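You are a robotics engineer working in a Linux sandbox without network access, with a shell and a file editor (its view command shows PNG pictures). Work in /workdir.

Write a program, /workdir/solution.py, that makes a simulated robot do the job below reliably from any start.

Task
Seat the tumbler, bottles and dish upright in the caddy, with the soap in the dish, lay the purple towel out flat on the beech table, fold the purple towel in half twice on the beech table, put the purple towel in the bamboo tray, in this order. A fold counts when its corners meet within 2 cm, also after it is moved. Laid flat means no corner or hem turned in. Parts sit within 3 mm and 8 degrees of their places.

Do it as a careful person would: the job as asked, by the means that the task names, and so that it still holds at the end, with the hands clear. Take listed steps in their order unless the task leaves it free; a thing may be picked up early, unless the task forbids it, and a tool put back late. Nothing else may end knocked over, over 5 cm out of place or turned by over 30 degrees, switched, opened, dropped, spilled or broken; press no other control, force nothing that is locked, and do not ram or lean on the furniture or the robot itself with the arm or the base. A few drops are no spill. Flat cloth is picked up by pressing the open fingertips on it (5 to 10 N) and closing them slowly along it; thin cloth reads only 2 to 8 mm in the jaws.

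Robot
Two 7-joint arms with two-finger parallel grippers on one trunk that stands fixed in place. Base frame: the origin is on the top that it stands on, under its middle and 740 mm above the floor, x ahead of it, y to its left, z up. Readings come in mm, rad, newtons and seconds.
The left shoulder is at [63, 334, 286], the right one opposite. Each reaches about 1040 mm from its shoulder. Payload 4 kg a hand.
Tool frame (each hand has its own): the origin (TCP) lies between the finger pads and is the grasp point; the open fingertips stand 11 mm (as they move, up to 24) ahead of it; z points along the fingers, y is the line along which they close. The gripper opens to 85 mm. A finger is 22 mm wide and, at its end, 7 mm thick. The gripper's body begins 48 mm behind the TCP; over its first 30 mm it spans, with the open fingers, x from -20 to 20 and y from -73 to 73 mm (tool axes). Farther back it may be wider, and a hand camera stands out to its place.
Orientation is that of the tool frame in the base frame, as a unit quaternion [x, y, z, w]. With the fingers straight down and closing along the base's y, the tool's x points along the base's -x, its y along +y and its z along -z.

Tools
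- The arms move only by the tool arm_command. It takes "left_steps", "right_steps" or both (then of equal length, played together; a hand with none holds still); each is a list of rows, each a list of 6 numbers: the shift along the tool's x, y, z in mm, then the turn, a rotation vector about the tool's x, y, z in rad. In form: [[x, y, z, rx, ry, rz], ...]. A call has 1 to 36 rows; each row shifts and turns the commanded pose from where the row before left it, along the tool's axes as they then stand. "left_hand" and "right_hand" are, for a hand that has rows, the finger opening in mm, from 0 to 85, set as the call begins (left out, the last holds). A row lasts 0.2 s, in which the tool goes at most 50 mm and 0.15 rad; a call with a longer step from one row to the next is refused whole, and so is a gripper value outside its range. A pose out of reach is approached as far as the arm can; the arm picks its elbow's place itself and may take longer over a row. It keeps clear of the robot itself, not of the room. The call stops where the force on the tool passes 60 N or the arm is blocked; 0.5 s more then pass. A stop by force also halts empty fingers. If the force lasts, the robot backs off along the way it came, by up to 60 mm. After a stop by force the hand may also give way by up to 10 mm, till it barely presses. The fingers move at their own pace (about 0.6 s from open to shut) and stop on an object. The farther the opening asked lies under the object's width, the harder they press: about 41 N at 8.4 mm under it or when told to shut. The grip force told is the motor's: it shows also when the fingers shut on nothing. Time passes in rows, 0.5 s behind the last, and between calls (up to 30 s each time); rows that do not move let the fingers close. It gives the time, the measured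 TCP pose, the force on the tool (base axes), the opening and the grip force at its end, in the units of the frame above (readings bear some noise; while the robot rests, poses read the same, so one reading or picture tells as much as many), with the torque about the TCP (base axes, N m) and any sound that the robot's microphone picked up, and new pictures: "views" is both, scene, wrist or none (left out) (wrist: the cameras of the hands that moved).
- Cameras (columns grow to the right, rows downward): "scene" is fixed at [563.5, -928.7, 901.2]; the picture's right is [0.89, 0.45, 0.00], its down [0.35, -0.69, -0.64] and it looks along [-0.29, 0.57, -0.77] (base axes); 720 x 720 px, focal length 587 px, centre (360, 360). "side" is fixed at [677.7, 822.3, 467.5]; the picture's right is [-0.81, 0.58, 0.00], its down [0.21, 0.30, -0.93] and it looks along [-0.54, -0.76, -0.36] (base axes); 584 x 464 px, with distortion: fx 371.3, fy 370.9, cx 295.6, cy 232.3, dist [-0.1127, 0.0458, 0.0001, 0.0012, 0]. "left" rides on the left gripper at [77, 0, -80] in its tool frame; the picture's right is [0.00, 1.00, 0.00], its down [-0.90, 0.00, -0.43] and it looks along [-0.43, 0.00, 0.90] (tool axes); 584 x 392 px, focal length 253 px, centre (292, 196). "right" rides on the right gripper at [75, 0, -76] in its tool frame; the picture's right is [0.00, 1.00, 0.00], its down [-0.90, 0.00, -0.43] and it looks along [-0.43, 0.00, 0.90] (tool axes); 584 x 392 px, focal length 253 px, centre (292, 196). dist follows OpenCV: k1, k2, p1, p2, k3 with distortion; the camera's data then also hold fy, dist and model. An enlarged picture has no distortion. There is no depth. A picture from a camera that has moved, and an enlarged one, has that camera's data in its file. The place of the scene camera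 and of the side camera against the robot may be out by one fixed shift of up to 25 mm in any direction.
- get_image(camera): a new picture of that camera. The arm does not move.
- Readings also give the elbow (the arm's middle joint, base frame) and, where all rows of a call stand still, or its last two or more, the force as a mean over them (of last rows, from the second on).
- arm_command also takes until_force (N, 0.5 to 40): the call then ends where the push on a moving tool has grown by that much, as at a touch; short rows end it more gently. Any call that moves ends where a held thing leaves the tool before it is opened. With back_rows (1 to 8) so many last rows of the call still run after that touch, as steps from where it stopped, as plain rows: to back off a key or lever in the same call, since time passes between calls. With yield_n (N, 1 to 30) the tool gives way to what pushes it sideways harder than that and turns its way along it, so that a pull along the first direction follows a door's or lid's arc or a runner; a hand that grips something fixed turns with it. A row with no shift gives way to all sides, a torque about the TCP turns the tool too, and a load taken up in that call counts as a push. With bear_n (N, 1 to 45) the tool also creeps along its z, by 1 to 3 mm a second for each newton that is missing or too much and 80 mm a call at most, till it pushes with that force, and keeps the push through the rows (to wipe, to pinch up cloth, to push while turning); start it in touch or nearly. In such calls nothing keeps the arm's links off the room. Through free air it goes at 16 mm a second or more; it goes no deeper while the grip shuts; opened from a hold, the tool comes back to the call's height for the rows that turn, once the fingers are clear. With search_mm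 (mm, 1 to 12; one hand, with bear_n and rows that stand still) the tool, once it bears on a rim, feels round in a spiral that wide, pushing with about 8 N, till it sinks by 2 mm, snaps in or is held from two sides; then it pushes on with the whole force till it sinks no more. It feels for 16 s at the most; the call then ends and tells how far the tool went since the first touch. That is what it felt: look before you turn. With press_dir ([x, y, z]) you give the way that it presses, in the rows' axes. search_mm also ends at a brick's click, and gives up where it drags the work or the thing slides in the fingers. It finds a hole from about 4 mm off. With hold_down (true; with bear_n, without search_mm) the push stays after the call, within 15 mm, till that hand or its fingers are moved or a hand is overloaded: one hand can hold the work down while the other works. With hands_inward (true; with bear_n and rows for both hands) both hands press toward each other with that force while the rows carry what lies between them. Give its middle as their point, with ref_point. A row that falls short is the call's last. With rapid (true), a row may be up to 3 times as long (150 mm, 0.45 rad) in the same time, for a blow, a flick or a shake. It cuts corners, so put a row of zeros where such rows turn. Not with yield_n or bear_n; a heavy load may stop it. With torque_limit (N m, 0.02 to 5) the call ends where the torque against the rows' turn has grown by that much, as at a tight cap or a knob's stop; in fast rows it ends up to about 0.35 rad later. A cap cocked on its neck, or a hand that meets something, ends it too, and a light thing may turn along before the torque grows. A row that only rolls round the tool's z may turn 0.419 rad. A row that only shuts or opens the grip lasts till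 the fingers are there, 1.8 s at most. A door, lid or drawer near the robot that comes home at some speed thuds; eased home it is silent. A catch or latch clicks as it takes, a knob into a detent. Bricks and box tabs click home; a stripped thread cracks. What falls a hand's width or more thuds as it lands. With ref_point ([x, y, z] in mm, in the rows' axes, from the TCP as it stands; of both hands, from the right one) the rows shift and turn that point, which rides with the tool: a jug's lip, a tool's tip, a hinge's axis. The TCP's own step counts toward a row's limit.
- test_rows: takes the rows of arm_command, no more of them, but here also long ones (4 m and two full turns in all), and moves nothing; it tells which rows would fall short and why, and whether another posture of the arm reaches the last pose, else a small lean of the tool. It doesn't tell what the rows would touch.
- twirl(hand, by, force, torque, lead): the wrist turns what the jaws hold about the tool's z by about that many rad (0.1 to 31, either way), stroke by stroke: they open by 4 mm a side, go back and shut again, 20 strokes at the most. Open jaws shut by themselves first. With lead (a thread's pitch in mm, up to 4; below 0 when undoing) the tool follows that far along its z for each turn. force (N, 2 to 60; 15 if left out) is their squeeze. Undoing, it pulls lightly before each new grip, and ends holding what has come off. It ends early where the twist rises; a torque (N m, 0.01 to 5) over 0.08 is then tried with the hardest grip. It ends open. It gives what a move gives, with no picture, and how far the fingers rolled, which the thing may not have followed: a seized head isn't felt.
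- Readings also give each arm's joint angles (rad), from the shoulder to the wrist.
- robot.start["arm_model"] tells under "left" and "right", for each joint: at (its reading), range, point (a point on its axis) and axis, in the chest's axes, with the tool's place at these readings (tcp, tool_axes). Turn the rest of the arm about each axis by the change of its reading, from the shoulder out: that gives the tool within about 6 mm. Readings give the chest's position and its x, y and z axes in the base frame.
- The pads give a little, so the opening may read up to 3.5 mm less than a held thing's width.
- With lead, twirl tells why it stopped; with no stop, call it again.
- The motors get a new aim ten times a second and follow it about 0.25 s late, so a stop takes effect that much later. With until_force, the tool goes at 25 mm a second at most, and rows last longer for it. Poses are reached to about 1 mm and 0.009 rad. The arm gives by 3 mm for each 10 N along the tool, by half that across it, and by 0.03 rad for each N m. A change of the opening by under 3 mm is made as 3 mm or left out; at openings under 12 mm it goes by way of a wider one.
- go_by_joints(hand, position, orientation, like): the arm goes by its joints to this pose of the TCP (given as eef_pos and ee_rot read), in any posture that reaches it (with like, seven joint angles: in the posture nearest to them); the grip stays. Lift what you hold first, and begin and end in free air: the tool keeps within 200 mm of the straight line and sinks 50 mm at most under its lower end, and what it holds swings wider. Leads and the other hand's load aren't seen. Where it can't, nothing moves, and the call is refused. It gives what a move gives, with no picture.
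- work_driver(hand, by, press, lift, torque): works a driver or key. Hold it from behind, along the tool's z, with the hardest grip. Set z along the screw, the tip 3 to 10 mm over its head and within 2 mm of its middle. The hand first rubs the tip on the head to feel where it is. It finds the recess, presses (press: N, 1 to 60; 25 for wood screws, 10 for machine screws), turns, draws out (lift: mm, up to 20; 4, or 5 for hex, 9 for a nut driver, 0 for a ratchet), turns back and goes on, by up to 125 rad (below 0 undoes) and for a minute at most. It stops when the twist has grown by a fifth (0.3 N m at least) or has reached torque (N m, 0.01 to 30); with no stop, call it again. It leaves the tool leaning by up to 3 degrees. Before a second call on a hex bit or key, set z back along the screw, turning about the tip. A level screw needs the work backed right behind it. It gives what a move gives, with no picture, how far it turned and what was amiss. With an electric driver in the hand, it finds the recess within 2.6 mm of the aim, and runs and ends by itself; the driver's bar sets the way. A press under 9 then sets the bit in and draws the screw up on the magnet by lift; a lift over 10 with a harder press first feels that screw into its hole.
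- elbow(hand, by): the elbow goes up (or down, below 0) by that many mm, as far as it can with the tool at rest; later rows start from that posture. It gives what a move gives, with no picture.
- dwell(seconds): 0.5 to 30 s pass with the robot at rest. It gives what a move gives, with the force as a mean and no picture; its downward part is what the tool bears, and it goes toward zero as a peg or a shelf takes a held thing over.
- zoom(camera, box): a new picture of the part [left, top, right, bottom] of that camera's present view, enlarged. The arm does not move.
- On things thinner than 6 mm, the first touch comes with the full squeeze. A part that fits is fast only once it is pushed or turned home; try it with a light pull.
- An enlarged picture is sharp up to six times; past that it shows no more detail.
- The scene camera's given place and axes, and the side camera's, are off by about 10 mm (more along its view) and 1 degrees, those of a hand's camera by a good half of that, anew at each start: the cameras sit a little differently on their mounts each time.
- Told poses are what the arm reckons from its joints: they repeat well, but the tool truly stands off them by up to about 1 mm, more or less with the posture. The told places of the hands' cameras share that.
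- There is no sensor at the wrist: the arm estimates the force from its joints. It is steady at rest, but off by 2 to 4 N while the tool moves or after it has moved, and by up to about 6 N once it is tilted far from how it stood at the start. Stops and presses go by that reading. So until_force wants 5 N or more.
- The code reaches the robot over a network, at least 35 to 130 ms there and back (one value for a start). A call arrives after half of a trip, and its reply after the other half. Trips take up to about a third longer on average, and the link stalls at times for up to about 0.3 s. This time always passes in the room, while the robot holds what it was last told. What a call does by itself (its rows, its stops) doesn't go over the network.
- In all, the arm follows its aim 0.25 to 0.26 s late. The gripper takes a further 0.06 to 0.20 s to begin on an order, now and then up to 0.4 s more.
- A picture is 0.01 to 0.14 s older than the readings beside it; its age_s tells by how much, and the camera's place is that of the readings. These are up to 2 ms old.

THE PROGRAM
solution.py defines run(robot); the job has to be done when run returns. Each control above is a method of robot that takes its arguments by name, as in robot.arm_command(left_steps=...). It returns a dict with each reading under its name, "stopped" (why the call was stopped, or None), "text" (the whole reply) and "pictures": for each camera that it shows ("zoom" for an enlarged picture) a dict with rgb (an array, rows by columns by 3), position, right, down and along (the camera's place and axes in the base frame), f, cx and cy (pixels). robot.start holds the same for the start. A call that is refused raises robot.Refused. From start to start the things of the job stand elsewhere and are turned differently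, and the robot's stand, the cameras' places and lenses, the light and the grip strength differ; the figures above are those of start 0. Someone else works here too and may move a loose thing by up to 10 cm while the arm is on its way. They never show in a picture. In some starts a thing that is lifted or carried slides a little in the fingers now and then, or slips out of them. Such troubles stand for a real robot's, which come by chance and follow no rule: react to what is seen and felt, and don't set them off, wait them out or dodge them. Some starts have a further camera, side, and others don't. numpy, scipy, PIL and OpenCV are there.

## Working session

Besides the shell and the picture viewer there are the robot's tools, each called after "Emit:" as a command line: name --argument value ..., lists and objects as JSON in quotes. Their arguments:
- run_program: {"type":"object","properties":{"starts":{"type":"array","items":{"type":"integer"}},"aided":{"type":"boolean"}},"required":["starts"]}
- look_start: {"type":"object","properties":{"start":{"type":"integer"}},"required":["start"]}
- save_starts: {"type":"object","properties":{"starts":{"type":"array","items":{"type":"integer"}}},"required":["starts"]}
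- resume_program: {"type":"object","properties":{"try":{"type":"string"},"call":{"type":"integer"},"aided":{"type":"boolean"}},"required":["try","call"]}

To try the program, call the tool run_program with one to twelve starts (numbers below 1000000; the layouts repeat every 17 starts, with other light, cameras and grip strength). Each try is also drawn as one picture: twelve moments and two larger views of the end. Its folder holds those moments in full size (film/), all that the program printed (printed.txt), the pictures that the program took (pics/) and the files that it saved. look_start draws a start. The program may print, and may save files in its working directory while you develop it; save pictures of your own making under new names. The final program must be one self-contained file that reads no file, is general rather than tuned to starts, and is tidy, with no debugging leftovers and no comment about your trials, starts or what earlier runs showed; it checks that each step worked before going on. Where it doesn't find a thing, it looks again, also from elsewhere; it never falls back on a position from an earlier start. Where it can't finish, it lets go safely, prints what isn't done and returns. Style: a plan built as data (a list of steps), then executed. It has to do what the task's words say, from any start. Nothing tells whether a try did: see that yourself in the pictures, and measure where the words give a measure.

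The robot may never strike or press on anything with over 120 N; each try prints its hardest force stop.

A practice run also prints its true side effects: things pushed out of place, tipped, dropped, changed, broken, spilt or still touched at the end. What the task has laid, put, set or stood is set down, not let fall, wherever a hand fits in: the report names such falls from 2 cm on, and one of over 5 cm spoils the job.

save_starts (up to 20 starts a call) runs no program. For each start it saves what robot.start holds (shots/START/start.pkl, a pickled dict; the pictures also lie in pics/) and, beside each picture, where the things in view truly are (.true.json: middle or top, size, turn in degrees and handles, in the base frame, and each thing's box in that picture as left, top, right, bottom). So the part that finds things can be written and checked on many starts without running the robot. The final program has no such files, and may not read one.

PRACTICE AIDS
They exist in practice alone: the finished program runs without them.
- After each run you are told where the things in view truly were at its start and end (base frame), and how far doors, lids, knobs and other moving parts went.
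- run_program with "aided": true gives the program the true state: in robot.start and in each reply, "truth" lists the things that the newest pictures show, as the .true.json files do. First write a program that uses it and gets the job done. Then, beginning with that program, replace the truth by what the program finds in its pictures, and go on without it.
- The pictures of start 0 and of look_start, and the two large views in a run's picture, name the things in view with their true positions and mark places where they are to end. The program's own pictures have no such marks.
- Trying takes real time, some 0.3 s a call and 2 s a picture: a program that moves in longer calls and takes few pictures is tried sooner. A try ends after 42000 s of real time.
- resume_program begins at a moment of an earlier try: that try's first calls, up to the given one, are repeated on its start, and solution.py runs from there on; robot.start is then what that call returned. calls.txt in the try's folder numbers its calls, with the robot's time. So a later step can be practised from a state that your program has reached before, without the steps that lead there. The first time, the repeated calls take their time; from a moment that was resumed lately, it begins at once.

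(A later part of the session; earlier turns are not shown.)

```bash
cd /workdir; sed -n 1,260p dev/p2_caddy.py
```

```text
# ---------------------------------------------------------------- filling the caddy

COUNTS = ((TUMBLER, 1), (BOTTLE, 3), (DISH, 1), (SOAP, 1))
GRIP_HEIGHT = {TUMBLER.name: 52., BOTTLE.name: 42., DISH.name: 8.5, SOAP.name: 14.}     # of the fingertips over the foot
SEAT_DEPTH = {TUMBLER.name: 18., BOTTLE.name: 20., DISH.name: 10., SOAP.name: 13.}
SEAT_DOUBT = (3, 3, 5, 2, 2, 3)
FINGER_ROOM, SQUEEZE, LOOK_HEIGHT = 16., 6., 215.
# Angles between the tool and a part's axis, the best first, by whether the part lies before and after it is moved.
PITCHES = {(False, False): (0, 12, 22, 30, 38), (True, False): (45, 54, 63, 72), (True, True): (90, 78, 102, 66, 114, 54, 126, 45, 135)}
SURVEY_SPOTS = [[(250, -395), (450, -395), (450, -585), (250, -585)],
                [(120, -600), (330, -680), (520, -500), (330, -450), (250, -200), (450, -200)]]

# A way to move a part: the width it is held across, the tool's poses where it takes it and where it sets it down,
# and how high it carries it.
Transfer = namedtuple('Transfer', 'cost part seat width pick place height')


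def fingers(opening):
    """Each finger as balls, in the tool's frame."""
    tip, half = finger_reach(opening), opening / 2
    return [np.vstack([*[balls((x, side * (half + 5), tip - 5), (x, side * (half + 8), -15), 5.5) for x in (-5.5, 5.5)],
                       balls((0, side * (half + 15), -20), (0, side * (32 + half / 2), -55), 14)]) for side in (-1, 1)]


def is_round(kind):
    return kind.size[0] == kind.size[1]


def grip_widths(part, seats):
    """The widths that a part can be held across; the walls of the dish's seat leave only its long sides free."""
    long, short, _ = part.kind.size
    walled = part.kind is DISH and any(thing.seated for thing in [part, *seats])
    return [short] if long == short or part.tilt > 50 or walled else [short, long]


def grip_on(part, width, spin, pitch):
    """The tool's pose for holding a part across a width, spun about the part's axis and pitched away from it."""
    axes = turn((0, 0, spin + 90 * (width > part.kind.size[1]))) @ turn((0, pitch, 0)) @ TOOL_DOWN
    if part.tilt > 50:
        tip = 0.62 * part.kind.size[2] * UP + (12 - 11 * abs(axes[2, 2])) * axes[:, 2]
    else:
        tip = (GRIP_HEIGHT[part.kind.name] + 11 * abs(axes[2, 0])) * UP + 8 * is_round(part.kind) * axes[:, 2] * (1, 1, 0)
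    return tip - finger_reach(width) * axes[:, 2], axes


def tool_at(thing, grip):
    return pose_of(thing.place(grip[0]), thing.axes @ grip[1])


def way_out(part):
    return UP if part.tilt > 50 else part.axes[:, 2]


def misfit(part, seat):
    """The turn that sets a part as its seat wants it."""
    upright = Rotation.align_vectors([seat.axes[:, 2]], [part.axes[:, 2]])[0].as_matrix()
    twist = 0 if is_round(part.kind) else wrap(2 * bearing(upright @ part.axes[:, 0] @ seat.axes)) / 2
    return turn(-twist * seat.axes[:, 2]) @ upright


def sits_in(part, seat):
    error = (part.middle - seat.middle) @ seat.axes
    angle = np.degrees(Rotation.from_matrix(misfit(part, seat)).magnitude())
    return length(error[:2]) < (2.6 if part.kind is SOAP else 6) and abs(error[2]) < 4 and angle < 7


class CaddyWork:
    """Finds the caddy and its parts with the right hand's camera, and seats the parts with that hand."""

    def __init__(self, arms):
        self.arms, self.caddy, self.parts, self.views = arms, None, [], []
        self.measured = False   # whether the caddy's place is known closely
        self.touched = False    # whether any part has been taken up yet
        self.way_back = None    # where the part in the jaws was taken
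        self.outermost = 0.     # the y up to which there is known to be table

    # ---- looking

    def view_from(self, spot, height, yaw, points=None):
        inward = SHOULDER[RIGHT][:2] - spot
        self.go(self.arms.reachable(RIGHT, (*spot, height), yaw, lean=max(0, 320 - length(inward)) / 5 * unit(inward)))
        return self.arms.view(RIGHT, points)

    def nearest_first(self, spots):
        return min(spots, spots[::-1], key=lambda s: length(s[0] - self.arms.position(RIGHT)[:2]))

    def look_at(self, points, heights=(LOOK_HEIGHT, LOOK_HEIGHT)):
        """Enlarged views of some points from either side."""
        middle = points.mean(axis=0)[:2]
        facing = heading(RIGHT, middle)
        middle = middle + max(0, 220 - length(middle - SHOULDER[RIGHT][:2])) * direction(facing)
        spots = self.nearest_first([middle + side * direction(facing + 90) for side in (-125, 125)])
        return [self.view_from(spot, height, facing + 180, points) for spot, height in zip(spots, heights)]

    def side_views(self):
        """Two views with the caddy lying across them."""
        middle, along = self.caddy.position[:2], unit(self.caddy.axes[:2, 0])
        along = along * np.sign(along @ (middle - SHOULDER[RIGHT][:2]))
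        middle = middle + max(0, 270 - length(middle - SHOULDER[RIGHT][:2])) * along
        yaw = easier_yaw(RIGHT, middle, bearing(along) + 90)
        spots = self.nearest_first([middle - 35 * direction(yaw) + 45 * along, middle + 95 * direction(yaw) - 25 * along])
        return [self.view_from(spot, 240, yaw, self.caddy.place((0, 0, 55) + CUBE * (145, 37, 50))) for spot in spots]

    def go(self, pose, opening=None):
        """Moves the hand to a pose, over all that stands on the table."""
        path = []
        if self.arms.position(RIGHT)[2] > LOOK_HEIGHT - 10 and not self.way_back:
            self.arms.straighten(RIGHT)
        for low in (p for p in (self.arms.pose(RIGHT), pose) if p.position[2] < LOOK_HEIGHT - 30):
            highs = [Pose(np.r_[low.position[:2], LOOK_HEIGHT - 15], low.yaw, share * low.lean) for share in (1, 0.75, 0.5, 0.25)]
            path.append(next((p for p in highs if reach_margin(RIGHT, p.position, p.axes) > -12), highs[0]))
        if opening is None and not self.way_back:
            opening = WIDE_OPEN
        self.arms.move({RIGHT: path + [pose]}, rest=1, openings={RIGHT: opening} if opening else None)

    def survey(self):
        """Finds the caddy, the parts that sit in it and the loose parts anew."""
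        found = []
        for spots in SURVEY_SPOTS:
            self.views = []
            for spot in self.nearest_first(spots):
                self.go(self.arms.reachable(RIGHT, (*spot, 340), 90))
                self.views.append(self.arms.view(RIGHT))
            found += find_parts(self.views, (0, 18, 34) if self.touched else (0,))
            self.parts = self.pick_out(self.seated() + found)
            located = self.touched and self.inspect()
            if not located:
                caddy, share = find_rims(CADDY, self.views, found)
                if share > 0.3:
                    self.take_caddy(caddy)
                    located = not self.touched or self.inspect()
            self.parts = self.pick_out(self.seated() + self.loose() + found)
            self.outermost = min([self.outermost] + [part.middle[1] for part in self.parts])
            NOTE('survey', self.caddy, located, *self.parts)
            if located and len(self.parts) == 6:
                return
        if not located:
            raise Trouble('the caddy was not found')

    @staticmethod
    def pick_out(found):
        """As many parts of each kind as there are to be, the first ones first, none of them twice."""
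        parts = []
        for part in found:
            if not any(part.same(p) for p in parts):
                parts.append(part)
        return [part for kind, count in COUNTS for part in [p for p in parts if p.kind is kind][:count]]

    def inspect(self, drag=np.zeros(3)):
        """Finds the caddy again, which may have been dragged, and what sits in it. Returns whether it was there."""
        views = self.side_views()
        if not self.refit_caddy(views, (6, 6, 2, 3, 1.5, 3), [share * drag for share in (0, 0.5, 1)[:1 + int(length(drag))]]):
            return False
        for index in range(6):
            seat = self.seats()[index]
            part, share = fit(seat, views, SEAT_DOUBT)
            NOTE('seat', part, share)
            expected = any(seat.same(p) for p in self.parts)
            self.parts = self.others(seat)
            if share > (0.3 if expected else 0.45):
                slack = (part.middle - seat.middle) @ seat.axes * (1, 1, 0) * (seat.kind is DISH)
                self.parts.append(seat._replace(position=seat.place(np.clip(slack, -1.2, 1.2))) if sits_in(part, seat)
                                  else part._replace(sunk=-1.))
        return True

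    def measure_up(self):
        """Surveys the table, then refines the caddy's place and the camera's mount together from near and far."""
        self.arms.move({LEFT: self.arms.reachable(LEFT, (400, 300, 330), 180)})
        self.survey()
        views = list(self.views)
        for middle in (-60, 60):
            views += self.look_at(self.caddy.place((middle, 0, 25) + CUBE * (85, 37, 0)), (165, 250))
        for spin in (-80, 80):
            views.append(self.close_view(spin))
        self.caddy, share = fit(self.caddy, views, (5, 5, 4, 4, 2, 2, 3, 3, 3, 0.4, 0.4, 0.3), (5, 3, 2, 2), self.parts)
        if share < 0.4:
            raise Trouble('the caddy is not where it was seen')
        self.arms.lenses[RIGHT].refit(views[0].fix)
        self.measured = True

    def is_measured(self):
        return self.measured and len(self.parts) == 6

    def has_seated(self, count):
        return len(self.seated()) >= count and not self.way_back

    def look_over(self):
        """Looks whether all the parts still sit in the caddy; once one is known not to, seats it again."""
        self.arms.obstacles = TRUNK_SHAPE
        if not self.has_seated(6):
            self.seat_next()
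        elif not self.inspect():
            raise Trouble('the caddy is not where it was')

    def close_view(self, spin):
        spot = max((self.caddy.place((x, 0, 0))[:2] for x in (-60, 60)), key=lambda p: length(p - SHOULDER[RIGHT][:2]))
        yaw = heading(RIGHT, spot) + 180 + spin
        self.go(self.arms.reachable(RIGHT, (*(spot + 30 * direction(yaw)), 150), yaw))
        return self.arms.view(RIGHT, self.caddy.points)

    def take_caddy(self, caddy):
        self.parts = [part.carried(self.caddy, caddy) if part.seated else part for part in self.parts]
        self.caddy = caddy

    def refit_caddy(self, views, doubt, shifts=(0,)):
        """Returns whether the views show the caddy near its known place, or that place with one of the shifts."""
        fits = []
        for shift in shifts:
            guess = self.caddy._replace(position=self.caddy.position + shift)
            parts = [part.carried(self.caddy, guess) if part.seated else part for part in self.parts]
            fits.append(fit(guess, views, doubt, (12, 8, 5, 3, 2)[doubt[0] < 5:], parts))
        caddy, share = max(fits, key=lambda pair: pair[1])
        NOTE('caddy', caddy, share)
        if share > 0.4:
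            self.take_caddy(caddy)
        return share > 0.4

    def measure(self, part):
        """Takes a close look at a part that is to be moved."""
        if part.seated:
            return part
        views = self.look_at(part.middle + 55 * CUBE)
        fitted, share = fit(part, views)
        if fitted.tilt < 3.5:
            level = Rotation.align_vectors([UP], [fitted.axes[:, 2]])[0].as_matrix()
            fitted, share = fit(fitted.moved(0, level, fitted.middle), views, (3, 3, 3, 0, 0, 3), reaches=(3, 2))
        NOTE('part', fitted, share)
        if share < 0.4:
            raise Trouble(f'the {part.kind.name} is not where it was')
        self.parts = self.others(part) + [fitted]
        return fitted

    # ---- what goes where

    def seats(self):
        """Each part's place, as that part standing in it."""
        spots = [(TUMBLER, BIG_RING), *[(BOTTLE, at) for at in SMALL_RINGS], (DISH, DISH_SEAT)]
        seats = [Thing(kind, self.caddy.place((*at, PLATE)), self.caddy.axes, SEAT_DEPTH[kind.name] + 3) for kind, at in spots]
        dish = next((part for part in self.seated() if part.kind is DISH), seats[-1])
        return seats + [Thing(SOAP, dish.place(DISH_FLOOR * UP), dish.axes, SEAT_DEPTH[SOAP.name] + 3)]

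    def seated(self):
        return [part for part in self.parts if part.seated]

    def loose(self):
        return [part for part in self.parts if not part.seated]

    def others(self, part):
        return [p for p in self.parts if not part.same(p)]

    def waiting(self):
        """The loose parts with a seat to go to, in the order that lets a hand lean over seats that are still empty."""
        nearness = [length(self.caddy.place((*at, 0))[:2] - SHOULDER[RIGHT][:2]) for at in (BIG_RING, DISH_SEAT)]
        order = ['tumbler', 'bottle', 'dish', 'soap'] if nearness[0] < nearness[1] else ['dish', 'soap', 'bottle', 'tumbler']
        return sorted((part for part in self.loose() if self.free_seats(part)),
                      key=lambda p: (self.caddy.distance(p.position) > 6, order.index(p.kind.name), p.tilt < 50, -p.position[1]))

    def free_seats(self, part):
        if part.kind is SOAP and not any(p.kind is DISH for p in self.seated()):
```

```bash
cd /workdir; sed -n 260,490p dev/p2_caddy.py; cat dev/p4_plan.py
```

```text
        if part.kind is SOAP and not any(p.kind is DISH for p in self.seated()):
            return []
        return [seat for seat in self.seats() if seat.kind is part.kind and not any(seat.same(p) for p in self.others(part))]

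    def resting_places(self, part):
        """Where a part could be stood, or a lying one laid another way round: the most open spots that are level."""
        others, size = self.others(part) + [self.caddy], part.kind.size
        spots = [np.array([x, y, 0.]) for x in range(300, 481, 45) for y in np.arange(self.outermost, -400, 35)]
        for spot in sorted(spots, key=lambda s: -min(p.distance(s + 20 * UP) for p in others))[:8]:
            shades = np.median([sample(view.tinted(BRIGHTNESS), view.pixel(spot + ring(size[0] + 30, 3)))
                                for view in self.views], axis=0)
            if np.ptp(shades) < 0.5:
                yield Thing(part.kind, spot, turn((0, 0, heading(RIGHT, spot))))
            for yaw in range(0, 360, 45) if part.tilt > 50 else ():
                axes = turn((0, 0, yaw)) @ turn((0, 90, 0))
                yield Thing(part.kind, spot + size[1] / 2 * UP - size[2] / 2 * axes[:, 2], axes)

    # ---- planning

    def room(self, pose, opening, things, load=None):
        """How far the hand, and any load, stay off some things and the table in a pose; below zero if it cannot be had."""
        axes, (elbow, wrist) = pose.axes, elbow_and_wrist(RIGHT, pose.position, pose.axes)
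        if (reach_margin(RIGHT, pose.position, axes) < -12 or unit(wrist - elbow) @ axes[:, 2] > 0.95
                or max(abs(last_joint(RIGHT, pose)), abs(wrist_twist(RIGHT, pose.position, pose.yaw))) > 160):
            return -1.
        shape = np.vstack([*fingers(opening), HAND_BODY])
        shape[:, :3] = pose.position + shape[:, :3] @ axes.T
        gaps = [gap(shape, self.arms.obstacles) - 5, np.min((shape[:, 2] - shape[:, 3])[-len(HAND_BODY):]) - 10]
        shape = np.vstack([shape, balls(wrist, elbow, 46)] + ([np.pad(load.points[::4], ((0, 0), (0, 1)))] if load else []))
        return min(gaps + [np.min(thing.distance(shape[:, :3]) - shape[:, 3]) for thing in things])

    def holds(self, part, width, pitch, thing, others):
        """The best tool poses, each with its cost, in which the open hand holds a part that rests as `thing` does."""
        beside = [p for p in others + [self.caddy] if p.kind not in (CADDY, DISH) or p.distance(thing.position) > 6]
        found = []
        for spin in range(0, 360, 15 if is_round(part.kind) and thing.tilt < 50 else 180):
            pose, room = tool_at(thing, grip_on(part, width, spin, pitch)), 12.
            for rise in (0, 25, 60):
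                if room > 0:
                    room = min(room, self.room(offset(pose, rise * way_out(thing)), min(width + FINGER_ROOM, WIDE_OPEN), beside))
            if room > 1.5:
                found.append((60 / room + abs(last_joint(RIGHT, pose)) / 20, pose))
        return sorted(found, key=lambda pair: pair[0])[:3]

    @staticmethod
    def carrying(transfer):
        """The tool's poses as it carries a part from over where it was to over its seat."""
        ends = [offset(pose, (transfer.height - (thing.points if is_round(thing.kind) else thing.position)[..., 2].min()) * way_out(thing))
                for pose, thing in ((transfer.pick, transfer.part), (transfer.place, transfer.seat))]
        return between(RIGHT, *ends, 12)

    def plan(self, part, seats, others):
        """The best way to bring a part into one of the seats past the other parts, or None."""
        if not seats:
            return None
        transfers = []
        pitches = PITCHES[part.tilt > 50, all(seat.tilt > 50 for seat in seats)]
        for width, pitch in product(grip_widths(part, seats), dict.fromkeys(size * sign for size in pitches for sign in (1, -1))):
            awkward = abs(abs(pitch) - pitches[0]) / 3 + (width - part.kind.size[1]) / 2
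            if any(transfer.cost < 10 + awkward for transfer in transfers):
                continue
            picks = self.holds(part, width, pitch, part, others)
            for seat in seats if picks else ():
                transfers += [Transfer(cost + more + awkward, part, seat, width, pick, place, None)
                              for (cost, pick), (more, place) in product(picks, self.holds(part, width, pitch, seat, others))]
        for transfer, height in product(sorted(transfers, key=lambda t: t.cost), (62, 90, 120, 170)):
            transfer = transfer._replace(height=height)
            if all(self.room(pose, transfer.width, others + [self.caddy], part.carried(transfer.pick, pose)) > 8
                   for pose in self.carrying(transfer)[1:-1]):
                return transfer
        return None

    def detour(self, part, seats, others):
        """A way to set a part down so that it can be seated from there, or at least stood up."""
        places = list(self.resting_places(part))
        for goals in (seats, [p for p in places if p.tilt < 50 < part.tilt][:1]):
            ways = []
            for place in places:
                there = goals and self.plan(part, [place], others)
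                onward = there and self.plan(place, goals, others)
                if onward:
                    ways.append(there._replace(cost=there.cost + 2 * onward.cost))
                    if ways[-1].cost < 65:
                        break
            if ways:
                return min(ways, key=lambda way: way.cost)
        return None

    def seat_is_open(self, part, others):
        """Whether the hand could hold the part in one of its seats with ease."""
        standing = part._replace(axes=np.eye(3))
        return any(cost < 40 for seat in self.free_seats(part) for pitch in (0, 22, -22, 30, -30)
                   for cost, _ in self.holds(standing, part.kind.size[1], pitch, seat, others))

    def way_in(self, part, seats):
        """A transfer that seats a part or brings it a step nearer to that, and what carries it out."""
        transfer = self.plan(part, seats, self.others(part))
        return (transfer, self.insert) if transfer else (seats and self.detour(part, seats, self.others(part)), self.set_down)

    def way_off(self, part, first, crowded):
        """A transfer that takes a part away from a crowded spot where it hinders the first one, and what carries it out."""
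        others = self.others(part)
        seats = [seat for seat in self.free_seats(part)
                 if not part.seated and self.seat_is_open(first, [p for p in others if not first.same(p)] + [seat])]
        transfer, finish = self.way_in(part, seats)
        if transfer:
            return transfer, finish
        places = [place for place in self.resting_places(part) if (place.tilt > 50) == (part.tilt > 50)
                  and length(place.middle - crowded) > length(part.middle - crowded) + 40]
        return self.plan(part, places, others), self.set_down

    def next_move(self):
        """The next transfer on the way to seating the first part in the order, and what carries it out."""
        first = self.measure(self.waiting()[0])
        transfer, finish = self.way_in(first, self.free_seats(first))
        shut_in = not self.seat_is_open(first, self.others(first)) and self.seat_is_open(first, [])
        crowded = (self.free_seats(first)[0] if shut_in else first).middle
        for neighbour in sorted(self.others(first), key=lambda part: length(part.middle - crowded)):
            if not transfer and (not neighbour.seated or shut_in and is_round(neighbour.kind)):
                transfer, finish = self.way_off(self.measure(neighbour), first, crowded)
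        NOTE('plan', transfer)
        if not transfer:
            raise Trouble(f'the hand finds no way to move the {first.kind.name}')
        return transfer, finish

    # ---- moving a part

    def seat_next(self):
        """Seats one more part; if the hand cannot get at that one, it moves it or its neighbours first."""
        count = len(self.seated())
        for _ in range(6):
            if not self.waiting():
                raise Trouble('no loose part was found')
            transfer, finish = self.next_move()
            finish(transfer, self.pick(transfer))
            if len(self.seated()) > count:
                return
        raise Trouble('no further part went into a seat')

    def pick(self, transfer):
        """Takes hold of the part if it is still there. Returns where it is in the tool's frame."""
        arms, part, pick = self.arms, transfer.part, transfer.pick
        width, out = transfer.width, way_out(part)
        self.go(offset(pick, 55 * out), width + FINGER_ROOM)
        seen, share = fit(part, [self.hand_view(part.middle + 50 * CUBE)], (4, 4, 4, 2, 2, 3))
        NOTE('above', seen, share)
        if share < 0.35 or length(seen.middle - part.middle) > 5:
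            raise Trouble(f'the {part.kind.name} has been moved')
        arms.move({RIGHT: [offset(pick, 12 * out), pick]}, step=5, until_force=9)
        if length(arms.position(RIGHT) - pick.position) > 7:
            raise Trouble(f'the fingers met something beside the {part.kind.name}')
        arms.grip({RIGHT: width - SQUEEZE})
        NOTE('grip', arms.opening(RIGHT), arms.state['right_grip_force'])
        self.parts = self.others(part)
        self.way_back, self.touched = arms.pose(RIGHT), True
        self.check_grip(transfer)
        held = part.moved(-arms.position(RIGHT), arms.axes(RIGHT).T, arms.position(RIGHT))
        return held._replace(position=held.position - (0, held.middle[1], 0), sunk=-1.)

    def check_grip(self, transfer):
        if abs(self.arms.opening(RIGHT) - transfer.width) > 5 or self.arms.state['right_grip_force'] < 5:
            raise Trouble(f'the {transfer.part.kind.name} is not in the jaws')

    def hand_view(self, points):
        arms = self.arms
        shapes = [(finger[:, None, :3] + finger[:, None, 3:] * CUBE).reshape(-1, 3) for finger in fingers(arms.opening(RIGHT))]
        return arms.view(RIGHT, points).without(arms.position(RIGHT) + shape @ arms.axes(RIGHT).T for shape in shapes)

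    def set_down(self, transfer, held):
        """Sets the held part down on the table."""
        arms = self.arms
        arms.move({RIGHT: self.carrying(transfer) + [offset(transfer.place, 25 * UP)]}, step=30, rest=1)
        self.check_grip(transfer)
        arms.move({RIGHT: [offset(transfer.place, rise * UP) for rise in (23, -5)]}, step=2, until_force=6)
        self.parts.append(transfer.seat._replace(position=transfer.seat.position + arms.position(RIGHT) - transfer.place.position))
        self.let_go(transfer.width + FINGER_ROOM)

    def insert(self, transfer, held):
        """Lines the held part up with its seat by sight, and lowers it in."""
        arms, kind = self.arms, held.kind
        index = int(np.argmin([length(seat.middle - transfer.seat.middle) + 99 * (seat.kind is not kind) for seat in self.seats()]))
        depth = SEAT_DEPTH[kind.name]
        hover = offset(transfer.place, (depth + 16) * way_out(transfer.seat))
        arms.move({RIGHT: self.carrying(transfer) + [hover]}, step=30, rest=1)
        self.check_grip(transfer)
        part = held.moved(arms.position(RIGHT), arms.axes(RIGHT), np.zeros(3))
        if not self.refit_caddy([self.hand_view(self.caddy.points).without([part.points])], (2, 2, 0.5, 0.5, 0.3, 1)):
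            raise Trouble('the caddy is not where it was')
        seat = self.seats()[index]
        rotation, up = misfit(part, seat), seat.axes[:, 2]
        goal = pose_of(seat.position + rotation @ (arms.position(RIGHT) - part.position), rotation @ arms.axes(RIGHT))
        goal = SPOIL(goal, up)
        arms.move({RIGHT: offset(goal, (depth + 8) * up)}, step=5, swing=4, rest=1)
        NOTE('entry', (arms.position(RIGHT) - goal.position) @ seat.axes, held.moved(arms.position(RIGHT), arms.axes(RIGHT), np.zeros(3)))
        arms.move({RIGHT: [offset(goal, rise * up) for rise in (depth + 5, 0)]}, step=2, until_force=6)
        NOTE('short', (arms.position(RIGHT) - goal.position) @ seat.axes)
        if (arms.position(RIGHT) - goal.position) @ up > 0.45 * depth:
            reply = arms.call('arm_command', right_steps=[[0.] * 6], bear_n=8, search_mm=6, press_dir=(-up @ arms.axes(RIGHT)).tolist())
            NOTE('searched', (arms.position(RIGHT) - goal.position) @ seat.axes, reply['text'][:330].replace('\n', ' '))
            if is_round(kind) and (arms.position(RIGHT) - goal.position) @ up > 0.5 * depth:
                arms.move({RIGHT: offset(goal, (depth + 16) * up)}, step=15)
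                raise Trouble(f'the {kind.name} does not go into its seat')
        drag = (arms.position(RIGHT) - goal.position) * (1, 1, 0)
        self.let_go(transfer.width + FINGER_ROOM - 4, up)
        self.parts.append(seat)
        if not self.inspect(drag):
            raise Trouble('the caddy is not where it was')

    def let_go(self, opening, up=UP):
        arms = self.arms
        arms.grip({RIGHT: opening})
        self.way_back = None
        arms.move({RIGHT: [offset(arms.pose(RIGHT), rise * up) for rise in (20, 60)]}, step=20)

    def recover(self):
        """Puts anything in the jaws back where it was taken, and surveys the table again."""
        arms, back = self.arms, self.way_back
        if back and arms.state['right_grip_force'] > 5:
            if length(arms.position(RIGHT) - back.position) > 10:
                self.go(offset(back, 35 * UP))
                arms.move({RIGHT: back}, step=3, until_force=7)
        if back:
            self.let_go(min(arms.opening(RIGHT) + FINGER_ROOM + SQUEEZE, WIDE_OPEN))
        arms.move({RIGHT: offset(arms.pose(RIGHT), max(0, 160 - arms.position(RIGHT)[2]) * UP)})
        self.survey()


def NOTE(*a): pass
def SPOIL(goal, up): return goal


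# ---------------------------------------------------------------- the plan

# A step of the job. `is_done` checks its result, and `recover` frees the hands after trouble. A step that
# `builds_on` the one before needs that one's result to hold when it is tried again.
Step = namedtuple('Step', 'name act is_done recover tries builds_on', defaults=[False])
SETBACKS = (Trouble, ArithmeticError, LookupError, ValueError, cv2.error)     # the others come of useless pictures
CALIBRATION_SPOTS = {RIGHT: np.array([350., -480., 380.]), LEFT: np.array([380., 60., 380.])}


def make_plan(arms):
    caddy, towel = CaddyWork(arms), TowelWork(arms)
    return [
        Step('calibrate the hand cameras', partial(arms.calibrate, CALIBRATION_SPOTS), arms.is_calibrated, arms.lift_clear, 3),
        Step('find the caddy and its parts', caddy.measure_up, caddy.is_measured, arms.lift_clear, 3),
        *[Step(f'seat part {count} of 6 in the caddy', caddy.seat_next, partial(caddy.has_seated, count), caddy.recover, 6)
          for count in range(1, 7)],
        Step('find the tray', lambda: towel.mark_out(caddy.caddy), towel.has_lane, arms.lift_clear, 3),
        Step('lay the towel out flat', towel.spread, towel.is_flat, towel.put_down, 30),
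        Step('fold the towel in half', towel.fold_lengthwise, towel.is_halved, towel.put_down, 8, builds_on=True),
        Step('fold the towel in half again', towel.fold_across, towel.is_quartered, towel.put_down, 8, builds_on=True),
        Step('put the towel in the tray', towel.put_in, towel.is_in_tray, towel.put_down, 6, builds_on=True),
        Step('free the view of the caddy', towel.park_both, towel.is_parked, arms.lift_clear, 3),
        Step('see that the parts still sit in the caddy', caddy.look_over, partial(caddy.has_seated, 6), caddy.recover, 4),
        Step('take the hands clear', towel.park_both, towel.is_parked, arms.lift_clear, 3)]


def holds(step):
    try:
        return step.is_done()
    except SETBACKS as trouble:
        print(f'Check of "{step.name}": {trouble}')
        return False


def execute(plan):
    """Carries out the steps, each till its check holds. Returns those that could not be done."""
    index, tries = 0, Counter()
    while index < len(plan) and tries[index] < plan[index].tries:
        step = plan[index]
        tries[index] += 1
        try:
            step.act()
        except SETBACKS as trouble:
            print(f'Step "{step.name}": {trouble}')
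            NOTE('TROUBLE', trouble)
            with suppress(*SETBACKS):
                step.recover()
        if holds(step):
            index += 1
            continue
        while plan[index].builds_on and not holds(plan[index - 1]):
            index -= 1
    return plan[index:]


def run(robot):
    arms = Arms(robot)
    undone = execute(make_plan(arms))
    if undone:
        arms.lift_clear()
        print('Not done: ' + '; '.join(step.name for step in undone) + '.')
    else:
        print('The job is done.')
```

```bash
cd /workdir; sed -n 1,400p dev/p3_towel.py
```

```text
# ---------------------------------------------------------------- seeing the towel

TOWEL_LONG, TOWEL_SHORT, CLOTH = 497., 300., 4.

# A convex corner of an outline: where it is, its angle, its index on the outline and the directions of its sides.
Corner = namedtuple('Corner', 'point angle index sides')


class Edge(namedtuple('Edge', 'start end whole')):
    """A straight stretch of an outline, with the cloth on its left; `whole` if it is a full side of the towel."""

    @property
    def size(self):
        return length(self.end - self.start)

    @property
    def outward(self):
        return -across(unit(self.end - self.start))


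def cloth_mask(view):
    """The patch of purplish pixels that holds the most surely purple ones."""
    red, green, blue = view.logs()
    sure = ndimage.binary_opening((red + blue - 2 * green > 0.3) & (blue > red - 0.05), iterations=2)
    likely = ndimage.binary_opening((red + blue - 2 * green > 0.22) & (blue > green - 0.02) & (red > green + 0.03))
    labels, _ = ndimage.label(sure | likely)
    areas = np.bincount(labels[sure], minlength=1)
    if areas.max() < 600:
        raise Trouble('the towel is not in view')
    return ndimage.binary_fill_holes(labels == areas.argmax())


def tip_ray(view, distance):
    """The line of sight to the middle of the lowest finger's length of a hanging cloth."""
    rays = view.ray(np.argwhere(cloth_mask(view))[:, ::-1])
    lowest = rays[np.argmin(rays[:, 2] / length(rays[:, :2]))]
    return unit(rays[length(rays - lowest) < 42 / distance].mean(axis=0))


def meeting_point(origins, rays):
    """The point nearest to some lines of sight, and its greatest distance from one of them."""
    aside = np.eye(3) - np.einsum('ni,nj->nij', rays, rays)
    point = np.linalg.solve(aside.sum(axis=0), np.einsum('nij,nj->i', aside, origins))
    return point, length(np.einsum('nij,nj->ni', aside, point - origins)).max()


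def shading_steps(image):
    """The sharp part of an image's slope along its rows."""
    return ndimage.gaussian_filter(image, 1.4, order=(0, 1)) - ndimage.gaussian_filter(image, (1.4, 4), order=(0, 1))


class Outline:
    """The outline of the purple cloth in a view, taken as lying at the given height."""

    SPACING = 2.

    def __init__(self, view, height=CLOTH):
        self.view, self.height = view, height
        contours, _ = cv2.findContours(cloth_mask(view).astype(np.uint8), cv2.RETR_EXTERNAL, cv2.CHAIN_APPROX_NONE)
        pixels = max(contours, key=len)[::-1, 0].astype(float)
        pixels = self._sharpened(ndimage.gaussian_filter1d(pixels, 1., axis=0, mode='wrap'))
        points = view.on_plane(pixels, height)[:, :2]
        if cross(points, np.roll(points, -1, axis=0)).sum() < 0:
            points = points[::-1]
        points = np.vstack([points, points[:1]])
        arc = np.r_[0, np.cumsum(length(np.diff(points, axis=0)))]
        self.points = np.array([np.interp(np.arange(0, arc[-1], self.SPACING), arc, c) for c in points.T]).T
        self.seen = view.clear(view.pixel(lifted(self.points, height)))
        moments = cv2.moments(self.points.astype(np.float32))
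        self.area = moments['m00']
        self.middle = np.array([moments['m10'], moments['m01']]) / self.area

    def _sharpened(self, pixels):
        """Moves each outline pixel to where the colour changes most."""
        rgb = cv2.GaussianBlur(self.view.rgb.astype(np.float32), (0, 0), 0.8)
        tint = (rgb[..., 2] - rgb[..., 1]) / (rgb.sum(axis=2) + 30)
        normal = across(unit(np.roll(pixels, -2, axis=0) - np.roll(pixels, 2, axis=0)))
        offsets = np.arange(-3, 3.1, 0.5)
        change = np.abs(np.gradient(sample(tint, pixels[:, None] + offsets[:, None] * normal[:, None]), axis=1)) ** 2
        shift = change @ offsets / (change.sum(axis=1) + 1e-9)
        return pixels + ndimage.gaussian_filter1d(shift, 1., mode='wrap')[:, None] * normal

    def along(self, index, start, stop):
        """Indices of the outline from `start` to `stop` mm past an index (before it, where negative)."""
        steps = np.arange(abs(start), abs(stop) + 1, self.SPACING) * np.sign(stop) / self.SPACING
        return (index + steps.astype(int)) % len(self.points)

    def inward(self, index, span=50):
        """The direction that halves the outline's angle at an index."""
        ends = self.points[[self.along(index, span, span)[0], self.along(index, span, -span)[0]]]
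        back, ahead = unit(ends - self.points[index])[::-1]
        return direction(bearing(ahead) + (bearing(back) - bearing(ahead)) % 360 / 2)

    def depth(self, point):
        """How far inside the outline a point lies."""
        return cv2.pointPolygonTest(self.points.astype(np.float32), tuple(map(float, point)), True)

    def corners(self, least, most):
        """Sharp convex corners with straight edges."""
        before, after = (np.roll(self.points, k, axis=0) - self.points for k in (12, -12))
        bend = np.degrees(np.arctan2(cross(after, before), np.sum(after * before, axis=1))) % 360
        found = []
        for index in np.flatnonzero((bend == ndimage.minimum_filter1d(bend, 25, mode='wrap')) & (bend < 135)):
            sides = [self.along(index, 8, reach) for reach in (50, -50)]
            if not all(self.seen[side].all() for side in sides):
                continue
            lines = [fit_line(self.points[side]) for side in sides]
            (p, u, rough_u), (q, v, rough_v) = lines
            angle = np.degrees(np.arccos(np.clip(u @ v, -1, 1)))
            if not least < angle < most or max(rough_u, rough_v) > 2.:
                continue
            point = p + u * cross(q - p, v) / cross(u, v)
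            if length(point - self.points[index]) < 9:
                found.append(Corner(point, angle, index, (u, v)))
        return found

    def straight_run(self, index, way, tolerance=10.):
        """Where the outline stops running straight from an index, forward or back (way 1 or -1)."""
        indices = self.along(index, 8, way * 540)
        for count in range(20, len(indices), 2):
            points = self.points[indices[:count]]
            chord = unit(points[-1] - points[0])
            if np.abs(cross(chord, points - points[0])).max() > tolerance or not self.seen[indices[count]]:
                break
        return self.points[indices[count - 6]]

    def seam(self, start, way):
        """How sharply the shading steps across the line from a point on, as it does along the edge of an upper layer."""
        grid = start + np.arange(30, 110, 2)[:, None, None] * way + np.arange(-16, 16, 0.5)[:, None] * across(way)
        shade = sample(self.view.logs(0.6).mean(axis=0), self.view.pixel(lifted(grid, self.height + CLOTH)))
        return np.median(np.abs(shading_steps(shade)).max(axis=1))

    def edges(self):
        """The straight stretches that begin at a square corner and are long enough to hold the towel by."""
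        corners, found = self.corners(75, 105), []
        for corner, way in product(corners, (1, -1)):
            end = self.straight_run(corner.index, way)
            mates = [c.point for c in corners if length(c.point - end) < 30]
            end = mates[0] if mates else end
            size = length(end - corner.point)
            whole = bool(mates) and min(abs(size - TOWEL_LONG), abs(size - TOWEL_SHORT)) < 15
            if size > 190:
                found.append(Edge(*(corner.point, end)[::way], whole))
        return found

    def rectangle(self):
        """The least rectangle round the outline: middle, direction of its side nearest to x, and its two sizes."""
        middle, sizes, angle = cv2.minAreaRect(self.points.astype(np.float32))
        quarters = round(angle / 90)
        return np.array(middle), direction(angle - 90 * quarters), np.array(sizes[::-1] if quarters % 2 else sizes)

    def quadrangle(self):
        """Where the lines along the four sides meet: the rear right corner, then on round to the left."""
        middle, way, sizes = self.rectangle()
        local, lines = (self.points - middle) @ np.column_stack([way, across(way)]), []
        for axis, sign in ((0, -1), (1, -1), (0, 1), (1, 1)):
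            side = (sign * local[:, axis] > 0) & (np.abs(local[:, 1 - axis]) < sizes[1 - axis] / 2 - 30)
            lines.append(fit_line(self.points[side])[:2])
        return np.array([p + u * cross(q - p, v) / cross(u, v) for (p, u), (q, v) in zip(lines, lines[1:] + lines[:1])])

    def is_oblong(self, sizes, slack):
        """Whether the outline is a rectangle of these sizes, the first along x, with all its corners out."""
        if not self.seen.all() or np.abs(self.rectangle()[2] - sizes).max() > 40:
            return False
        corners = self.quadrangle()
        sides = np.roll(corners, -1, axis=0) - corners
        strays = np.abs([cross(unit(side), self.points - corner) for side, corner in zip(sides, corners)]).min(axis=0)
        NOTE('oblong', length(sides), np.diff(length(corners[:2] - corners[2:])), strays.max(), np.array([-self.depth(c) for c in corners]))
        return max(np.abs(length(sides) - np.tile(sizes, 2)).max(), strays.max(), *(-self.depth(c) - 2 for c in corners),
                   np.ptp(length(corners[:2] - corners[2:])) / 2.5) < slack


def track(points, shift, outlines):
    """Points of a cloth's rim have slid by about `shift`: returns a function that tells where any point has gone."""
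    middle = points.mean(axis=0)
    shown = [outline.view.clear(outline.view.pixel(lifted(points + shift, outline.height)), 12) for outline in outlines]

    def moved(change, what):
        return middle + shift + change[:2] + (what - middle) @ turn((0, 0, change[2]))[:2, :2].T

    def misses(change):
        depths = [outline.depth(point) for outline, use in zip(outlines, shown) for point in moved(change, points[use])]
        return np.r_[depths, change / (10, 10, 2)]

    def slopes(change):
        return np.column_stack([misses(change + step) - misses(change - step) for step in np.eye(3)]) / 2

    change = np.zeros(3)
    for scale in (15, 3):
        change = least_squares(misses, change, slopes, loss='cauchy', f_scale=scale).x
    NOTE('track', change, np.sum(shown, axis=1), np.mean(np.abs(misses(change)) < 3))
    return partial(moved, change)


def layer_corners(view, corner, sides, height):
    """The corners of a folded cloth's layers that show in a close view from above, the top layer's first.
    The top layer's edges are the innermost sharp steps in the shading; the other layers show as tips of the outline."""
    scale, slants = np.arange(-20, 80, 0.5), np.arange(-0.3, 0.31, 0.02)
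    grid = np.stack(np.meshgrid(scale, scale, indexing='ij'), axis=-1)
    pixels = view.pixel(lifted(corner + grid @ sides, height))
    cloth, shade = sample(cloth_mask(view).astype(float), pixels) > 0.5, sample(view.logs(0.6).mean(axis=0), pixels)
    shade[~ndimage.binary_erosion(cloth, iterations=2, border_value=1)] = np.median(shade[cloth]) - 0.6
    rows, edges = np.flatnonzero(np.abs(scale - 35) < 18), []
    for image in (shade.T, shade):
        lines = np.arange(len(scale))[:, None, None] + slants[:, None] * (rows - rows.mean())
        strength = np.abs(sample(shading_steps(image), np.stack(np.broadcast_arrays(lines, rows), axis=-1)).mean(axis=-1))
        first = max(np.flatnonzero(strength.max(axis=1) > 0.011).max() - 10, 0)
        line, slant = np.unravel_index(strength[first:].argmax(), strength[first:].shape)
        edges.append((scale[first + line] - 35 * slants[slant], slants[slant]))
    (a, slant_a), (b, slant_b) = edges
    tips = [grid[cloth][np.argmin(grid[cloth] @ direction(angle))] for angle in range(20, 71, 10)]
    points = np.vstack([np.linalg.solve([[1, -slant_a], [-slant_b, 1]], [a, b]), *tips])
    NOTE('spread', points[0], np.unique(points[1:], axis=0).tolist())
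    return corner + points @ sides


def fit_line(points):
    """A point of the best line, its direction from the first point to the last, and the points' scatter about it."""
    middle = points.mean(axis=0)
    way = np.linalg.svd(points - middle, full_matrices=False)[2][0]
    way = way * np.sign(way @ (points[-1] - points[0]))
    return middle, way, cross(way, points - middle).std()


# ---------------------------------------------------------------- handling the towel

FINGERTIP = 23.     # ahead of the TCP
PINCH_OPENING, PINCH_FORCE, HEM_INSET = 60, 9, 42.
STACK_OPENING, TOP_LAYER_OPENING = 80, 50
STACK_SLIDE = 48.
DRAWN = 30.     # how far a pinch at an edge draws the cloth in
HALVED, QUARTERED = (247., 300.), (249., 153.)
CORNERS_APART = 19.5
TRAY_INSIDE, TRAY_FLOOR = np.array([288., 188.]), 6.
UPRIGHT = np.zeros(2)
FLAT_REAR = 64.
HANG_X, HANG_Y, HANG_HEIGHT, TIP_HEIGHT = 440., -50., 775., 240.

# A fold carries the edge between the `near` corners (the right hand's, then the left's) over onto the `far` ones. The
# hands pinch at `grips` and let go at `aims`, each given as (inward from its corner, along the edge toward the left hand).
# `fullness` shapes their arc. The outer layer of the second fold has the longer way round and falls short; the first
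# fold is laid a little askew, which shares that out between the upper and the lower half of the stack.
Fold = namedtuple('Fold', 'layers near far opening grips aims fullness')
FIRST_FOLD = Fold(1, (1, 2), (0, 3), 60, ((22, 16), (22, -16)), ((61, -2.5), (58, -21.5)), (0.96, 0.85, 0.9, 0.8, 0.8, 1))
SECOND_FOLD = Fold(2, (2, 3), (1, 0), STACK_OPENING, ((28, 28), (28, -16)), ((73.5, 34), (73.5, -9)), (0.96, 0.92, 0.9, 0.93, 0.97, 1))


def fingertip(pose):
    return pose.position + FINGERTIP * pose.axes[:, 2]


def level(hand, position, roll, tilt=90., swing=0.):
    """A pose that points toward the other arm's side, with the camera below (roll 0) or above (roll 180)."""
    return Pose(np.array(position, float), 180 + swing + SIDE[hand] * (90 - roll), tilt * direction(swing - 90 * SIDE[hand]))


def from_the_front(hang, x, y):
    """Legs that hang a cloth down before the table and draw it over the front edge till the hands are at (x, y)."""
    up = [(TABLE_FRONT - 30, y, hang + 45)] + 4 * [(TABLE_FRONT + 55, y, hang + 45)] + [(TABLE_FRONT + 55, y, hang - 50)]
    out = [(TABLE_FRONT + 40 - hang + slope * share * hang, y, share * hang) for share, slope in ((0.7, 0.85), (0.47, 0.7), (0.24, 0.6))]
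    return up, out + [(x + 50, y, CLOTH + 36), (x - 3, y, CLOTH + 24), (x, y, CLOTH + 8)]


def with_a_sweep(hang, start, end):
    """Legs that hang a cloth over `start`, brush its hem along the table, and draw it down till the hands are at `end`."""
    start, end = np.array(start, float), np.array(end, float)
    way = unit(end - start)
    return ([(*(start + 60 * way), hang + 50), (*start, hang + 35)],
            [(*(start + 100 * way), hang - 35), (*(end - 30 * way), CLOTH + 36), (*(end + 3 * way), CLOTH + 24), (*end, CLOTH + 8)])


class TowelWork:
    """Works the towel in the free lane of the table between the caddy (at y = low) and the tray (at y = high)."""

    def __init__(self, arms):
        self.arms, self.tray = arms, None
        self.low = self.high = self.middle = self.flat_y = self.fold_y = 0.
        self.spot, self.view = None, None       # where the towel is expected, and its picture if it has lain still since
        self.corners = {}                       # where its layers' corners were seen in that time
        self.hangs = self.lays = 0              # how often it has been hung up, and laid out since then
        self.folds = 0                          # how often it has been folded since it lay flat
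        self.slack = 0.                         # added to what the checks allow, as the tries go by

    # ---- looking

    def mark_out(self, caddy):
        """Finds the tray and the lane, and has the hands keep off the caddy from now on."""
        self.low = caddy.place(CUBE * caddy.kind.size / 2)[:, 1].max()
        self.arms.move({RIGHT: self.arms.reachable(RIGHT, (400, self.low - 100, 330), 180)})
        self.arms.obstacles = np.vstack([TRUNK_SHAPE] + [balls(*caddy.place([(-110, 0, z), (110, 0, z)]), 42) for z in (14, 64)])
        self.find_tray()
        self.spot = (330, self.flat_y)

    def find_tray(self):
        """Looks for the tray where it was last seen, then from further places."""
        arms, views = self.arms, []
        first = self.tray.position[:2] if self.tray else np.array([390., 250.])
        for shifts in (((0, 70), (0, -40)), ((-60, 230), (40, -170))):
            for shift in shifts:
                arms.move({LEFT: arms.reachable(LEFT, (*(first + shift), 340), 270)}, openings={LEFT: WIDE_OPEN}, rest=1)
                views.append(arms.view(LEFT))
            tray, share = find_rims(TRAY, views)
            NOTE('tray', tray.position, bearing(tray.axes[:, 0]), share)
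            if share > 0.5:
                break
        else:
            raise Trouble('the tray was not found')
        self.tray = Thing(TRAY, tray.position * (1, 1, 0), turn((0, 0, wrap(2 * bearing(tray.axes[:, 0])) / 2)))
        self.high = self.tray.points[:, 1].min() - 3
        self.middle = (self.low + self.high) / 2
        self.flat_y = float(np.clip(-60., self.low + 180, self.high - 165))
        self.fold_y = float(np.clip(-50., self.low + 230, self.high - 192))

    def has_lane(self):
        return self.tray is not None and self.high - self.low > TOWEL_SHORT + 40

    def park(self, hand):
        return self.arms.reachable(hand, (400, self.middle + 340 * SIDE[hand], 330), 180)

    def park_both(self):
        self.arms.move({hand: self.park(hand) for hand in HANDS})
        for hand in HANDS:
            self.arms.straighten(hand)

    def is_parked(self):
        return all(length(self.arms.position(hand) - self.park(hand).position) < 30 for hand in HANDS)

    def onlooker(self, spot):
        return LEFT if spot[1] > self.high - 100 else RIGHT

    def survey(self):
        """The view that shows most of the towel, taken with the hands empty."""
        arms, spot, outlines = self.arms, self.spot, []
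        spares = [(430, self.high), (430, self.low), (200, self.middle), (330, self.middle)]
        for yaw, height in ((270, 370), (180, 420), (270, 440), (180, 440), (270, 440)):
            hand = self.onlooker(spot)
            arms.move({hand: arms.reachable(hand, (*(spot - 20 * direction(yaw)), height), yaw), OTHER[hand]: self.park(OTHER[hand])},
                      openings={hand: WIDE_OPEN})
            try:
                outlines.append(Outline(arms.view(hand)))
            except Trouble:
                spares.append(spares.pop(0))
                spot = spares[-1]
                continue
            if outlines[-1].seen.all() or len(outlines) == 3:
                break
            spot = np.clip(outlines[-1].middle, (220, self.low), (480, self.high + 100))
        if not outlines:
            raise Trouble('the towel was not found')
        return max(outlines, key=lambda outline: (outline.seen.all(), outline.area)).view

    def outline(self, height=CLOTH):
        self.view = self.view or self.survey()
        return Outline(self.view, height)

    def expect(self, x, y):
        """Notes that the towel is about to be moved to there."""
        self.spot, self.view, self.corners = (x, y), None, {}

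    def is_free(self, point, margin):
        return self.low + margin < point[1] < self.high - margin and 60 + margin < point[0] < TABLE_FRONT - margin

    def within_tray(self, points, margin):
        return np.all(np.abs((points - self.tray.position[:2]) @ self.tray.axes[:2, :2]) < TRAY_INSIDE / 2 - margin)

    # ---- holding

    def holds(self, hand):
        return 0.9 < self.arms.opening(hand) < 45

    def carry(self, paths, step=35., **options):
        self.arms.move(paths, step=step, **options)
        if not all(self.holds(hand) for hand in paths):
            raise Trouble('the cloth slipped out')

    def pinch(self, paths, opening=PINCH_OPENING, force=PINCH_FORCE, slide=np.zeros(3)):
        """Brings the open fingertips down along the paths, presses them on the cloth and shuts them.
        With a `slide`, the hands come down that far short of the paths and make it up as they shut."""
        arms = self.arms
        paths = {hand: [offset(pose, -slide) for pose in path] for hand, path in paths.items()}
        for extra in (0, 4, 7):
            arms.move(paths, openings={hand: opening + extra for hand in paths})
            arms.grip({hand: opening + extra for hand in paths}, rows=2, bear_n=force + extra)
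            if slide.any():
                arms.move({hand: offset(arms.pose(hand), slide) for hand in paths}, step=25, rest=3,
                          openings={hand: 0 for hand in paths}, bear_n=force + extra)
            else:
                arms.grip({hand: 0 for hand in paths}, bear_n=force + extra)
            paths = {hand: [arms.shifted(hand, 20 * UP), path[-1]] for hand, path in paths.items()
                     if not 1.8 < arms.opening(hand) < 45}
            if not paths:
                return
        raise Trouble('the jaws caught no cloth')

    def release(self, hands, opening=WIDE_OPEN, follow=(0., 0.)):
        """Lets go, moving by `follow` as the fingers open and keeping the lower finger off the table, and rises."""
        arms = self.arms
        arms.move({hand: arms.shifted(hand, (*follow, opening / 2 * abs(arms.axes(hand)[2, 1]))) for hand in hands},
                  step=10, rest=2, openings={hand: opening for hand in hands})
```

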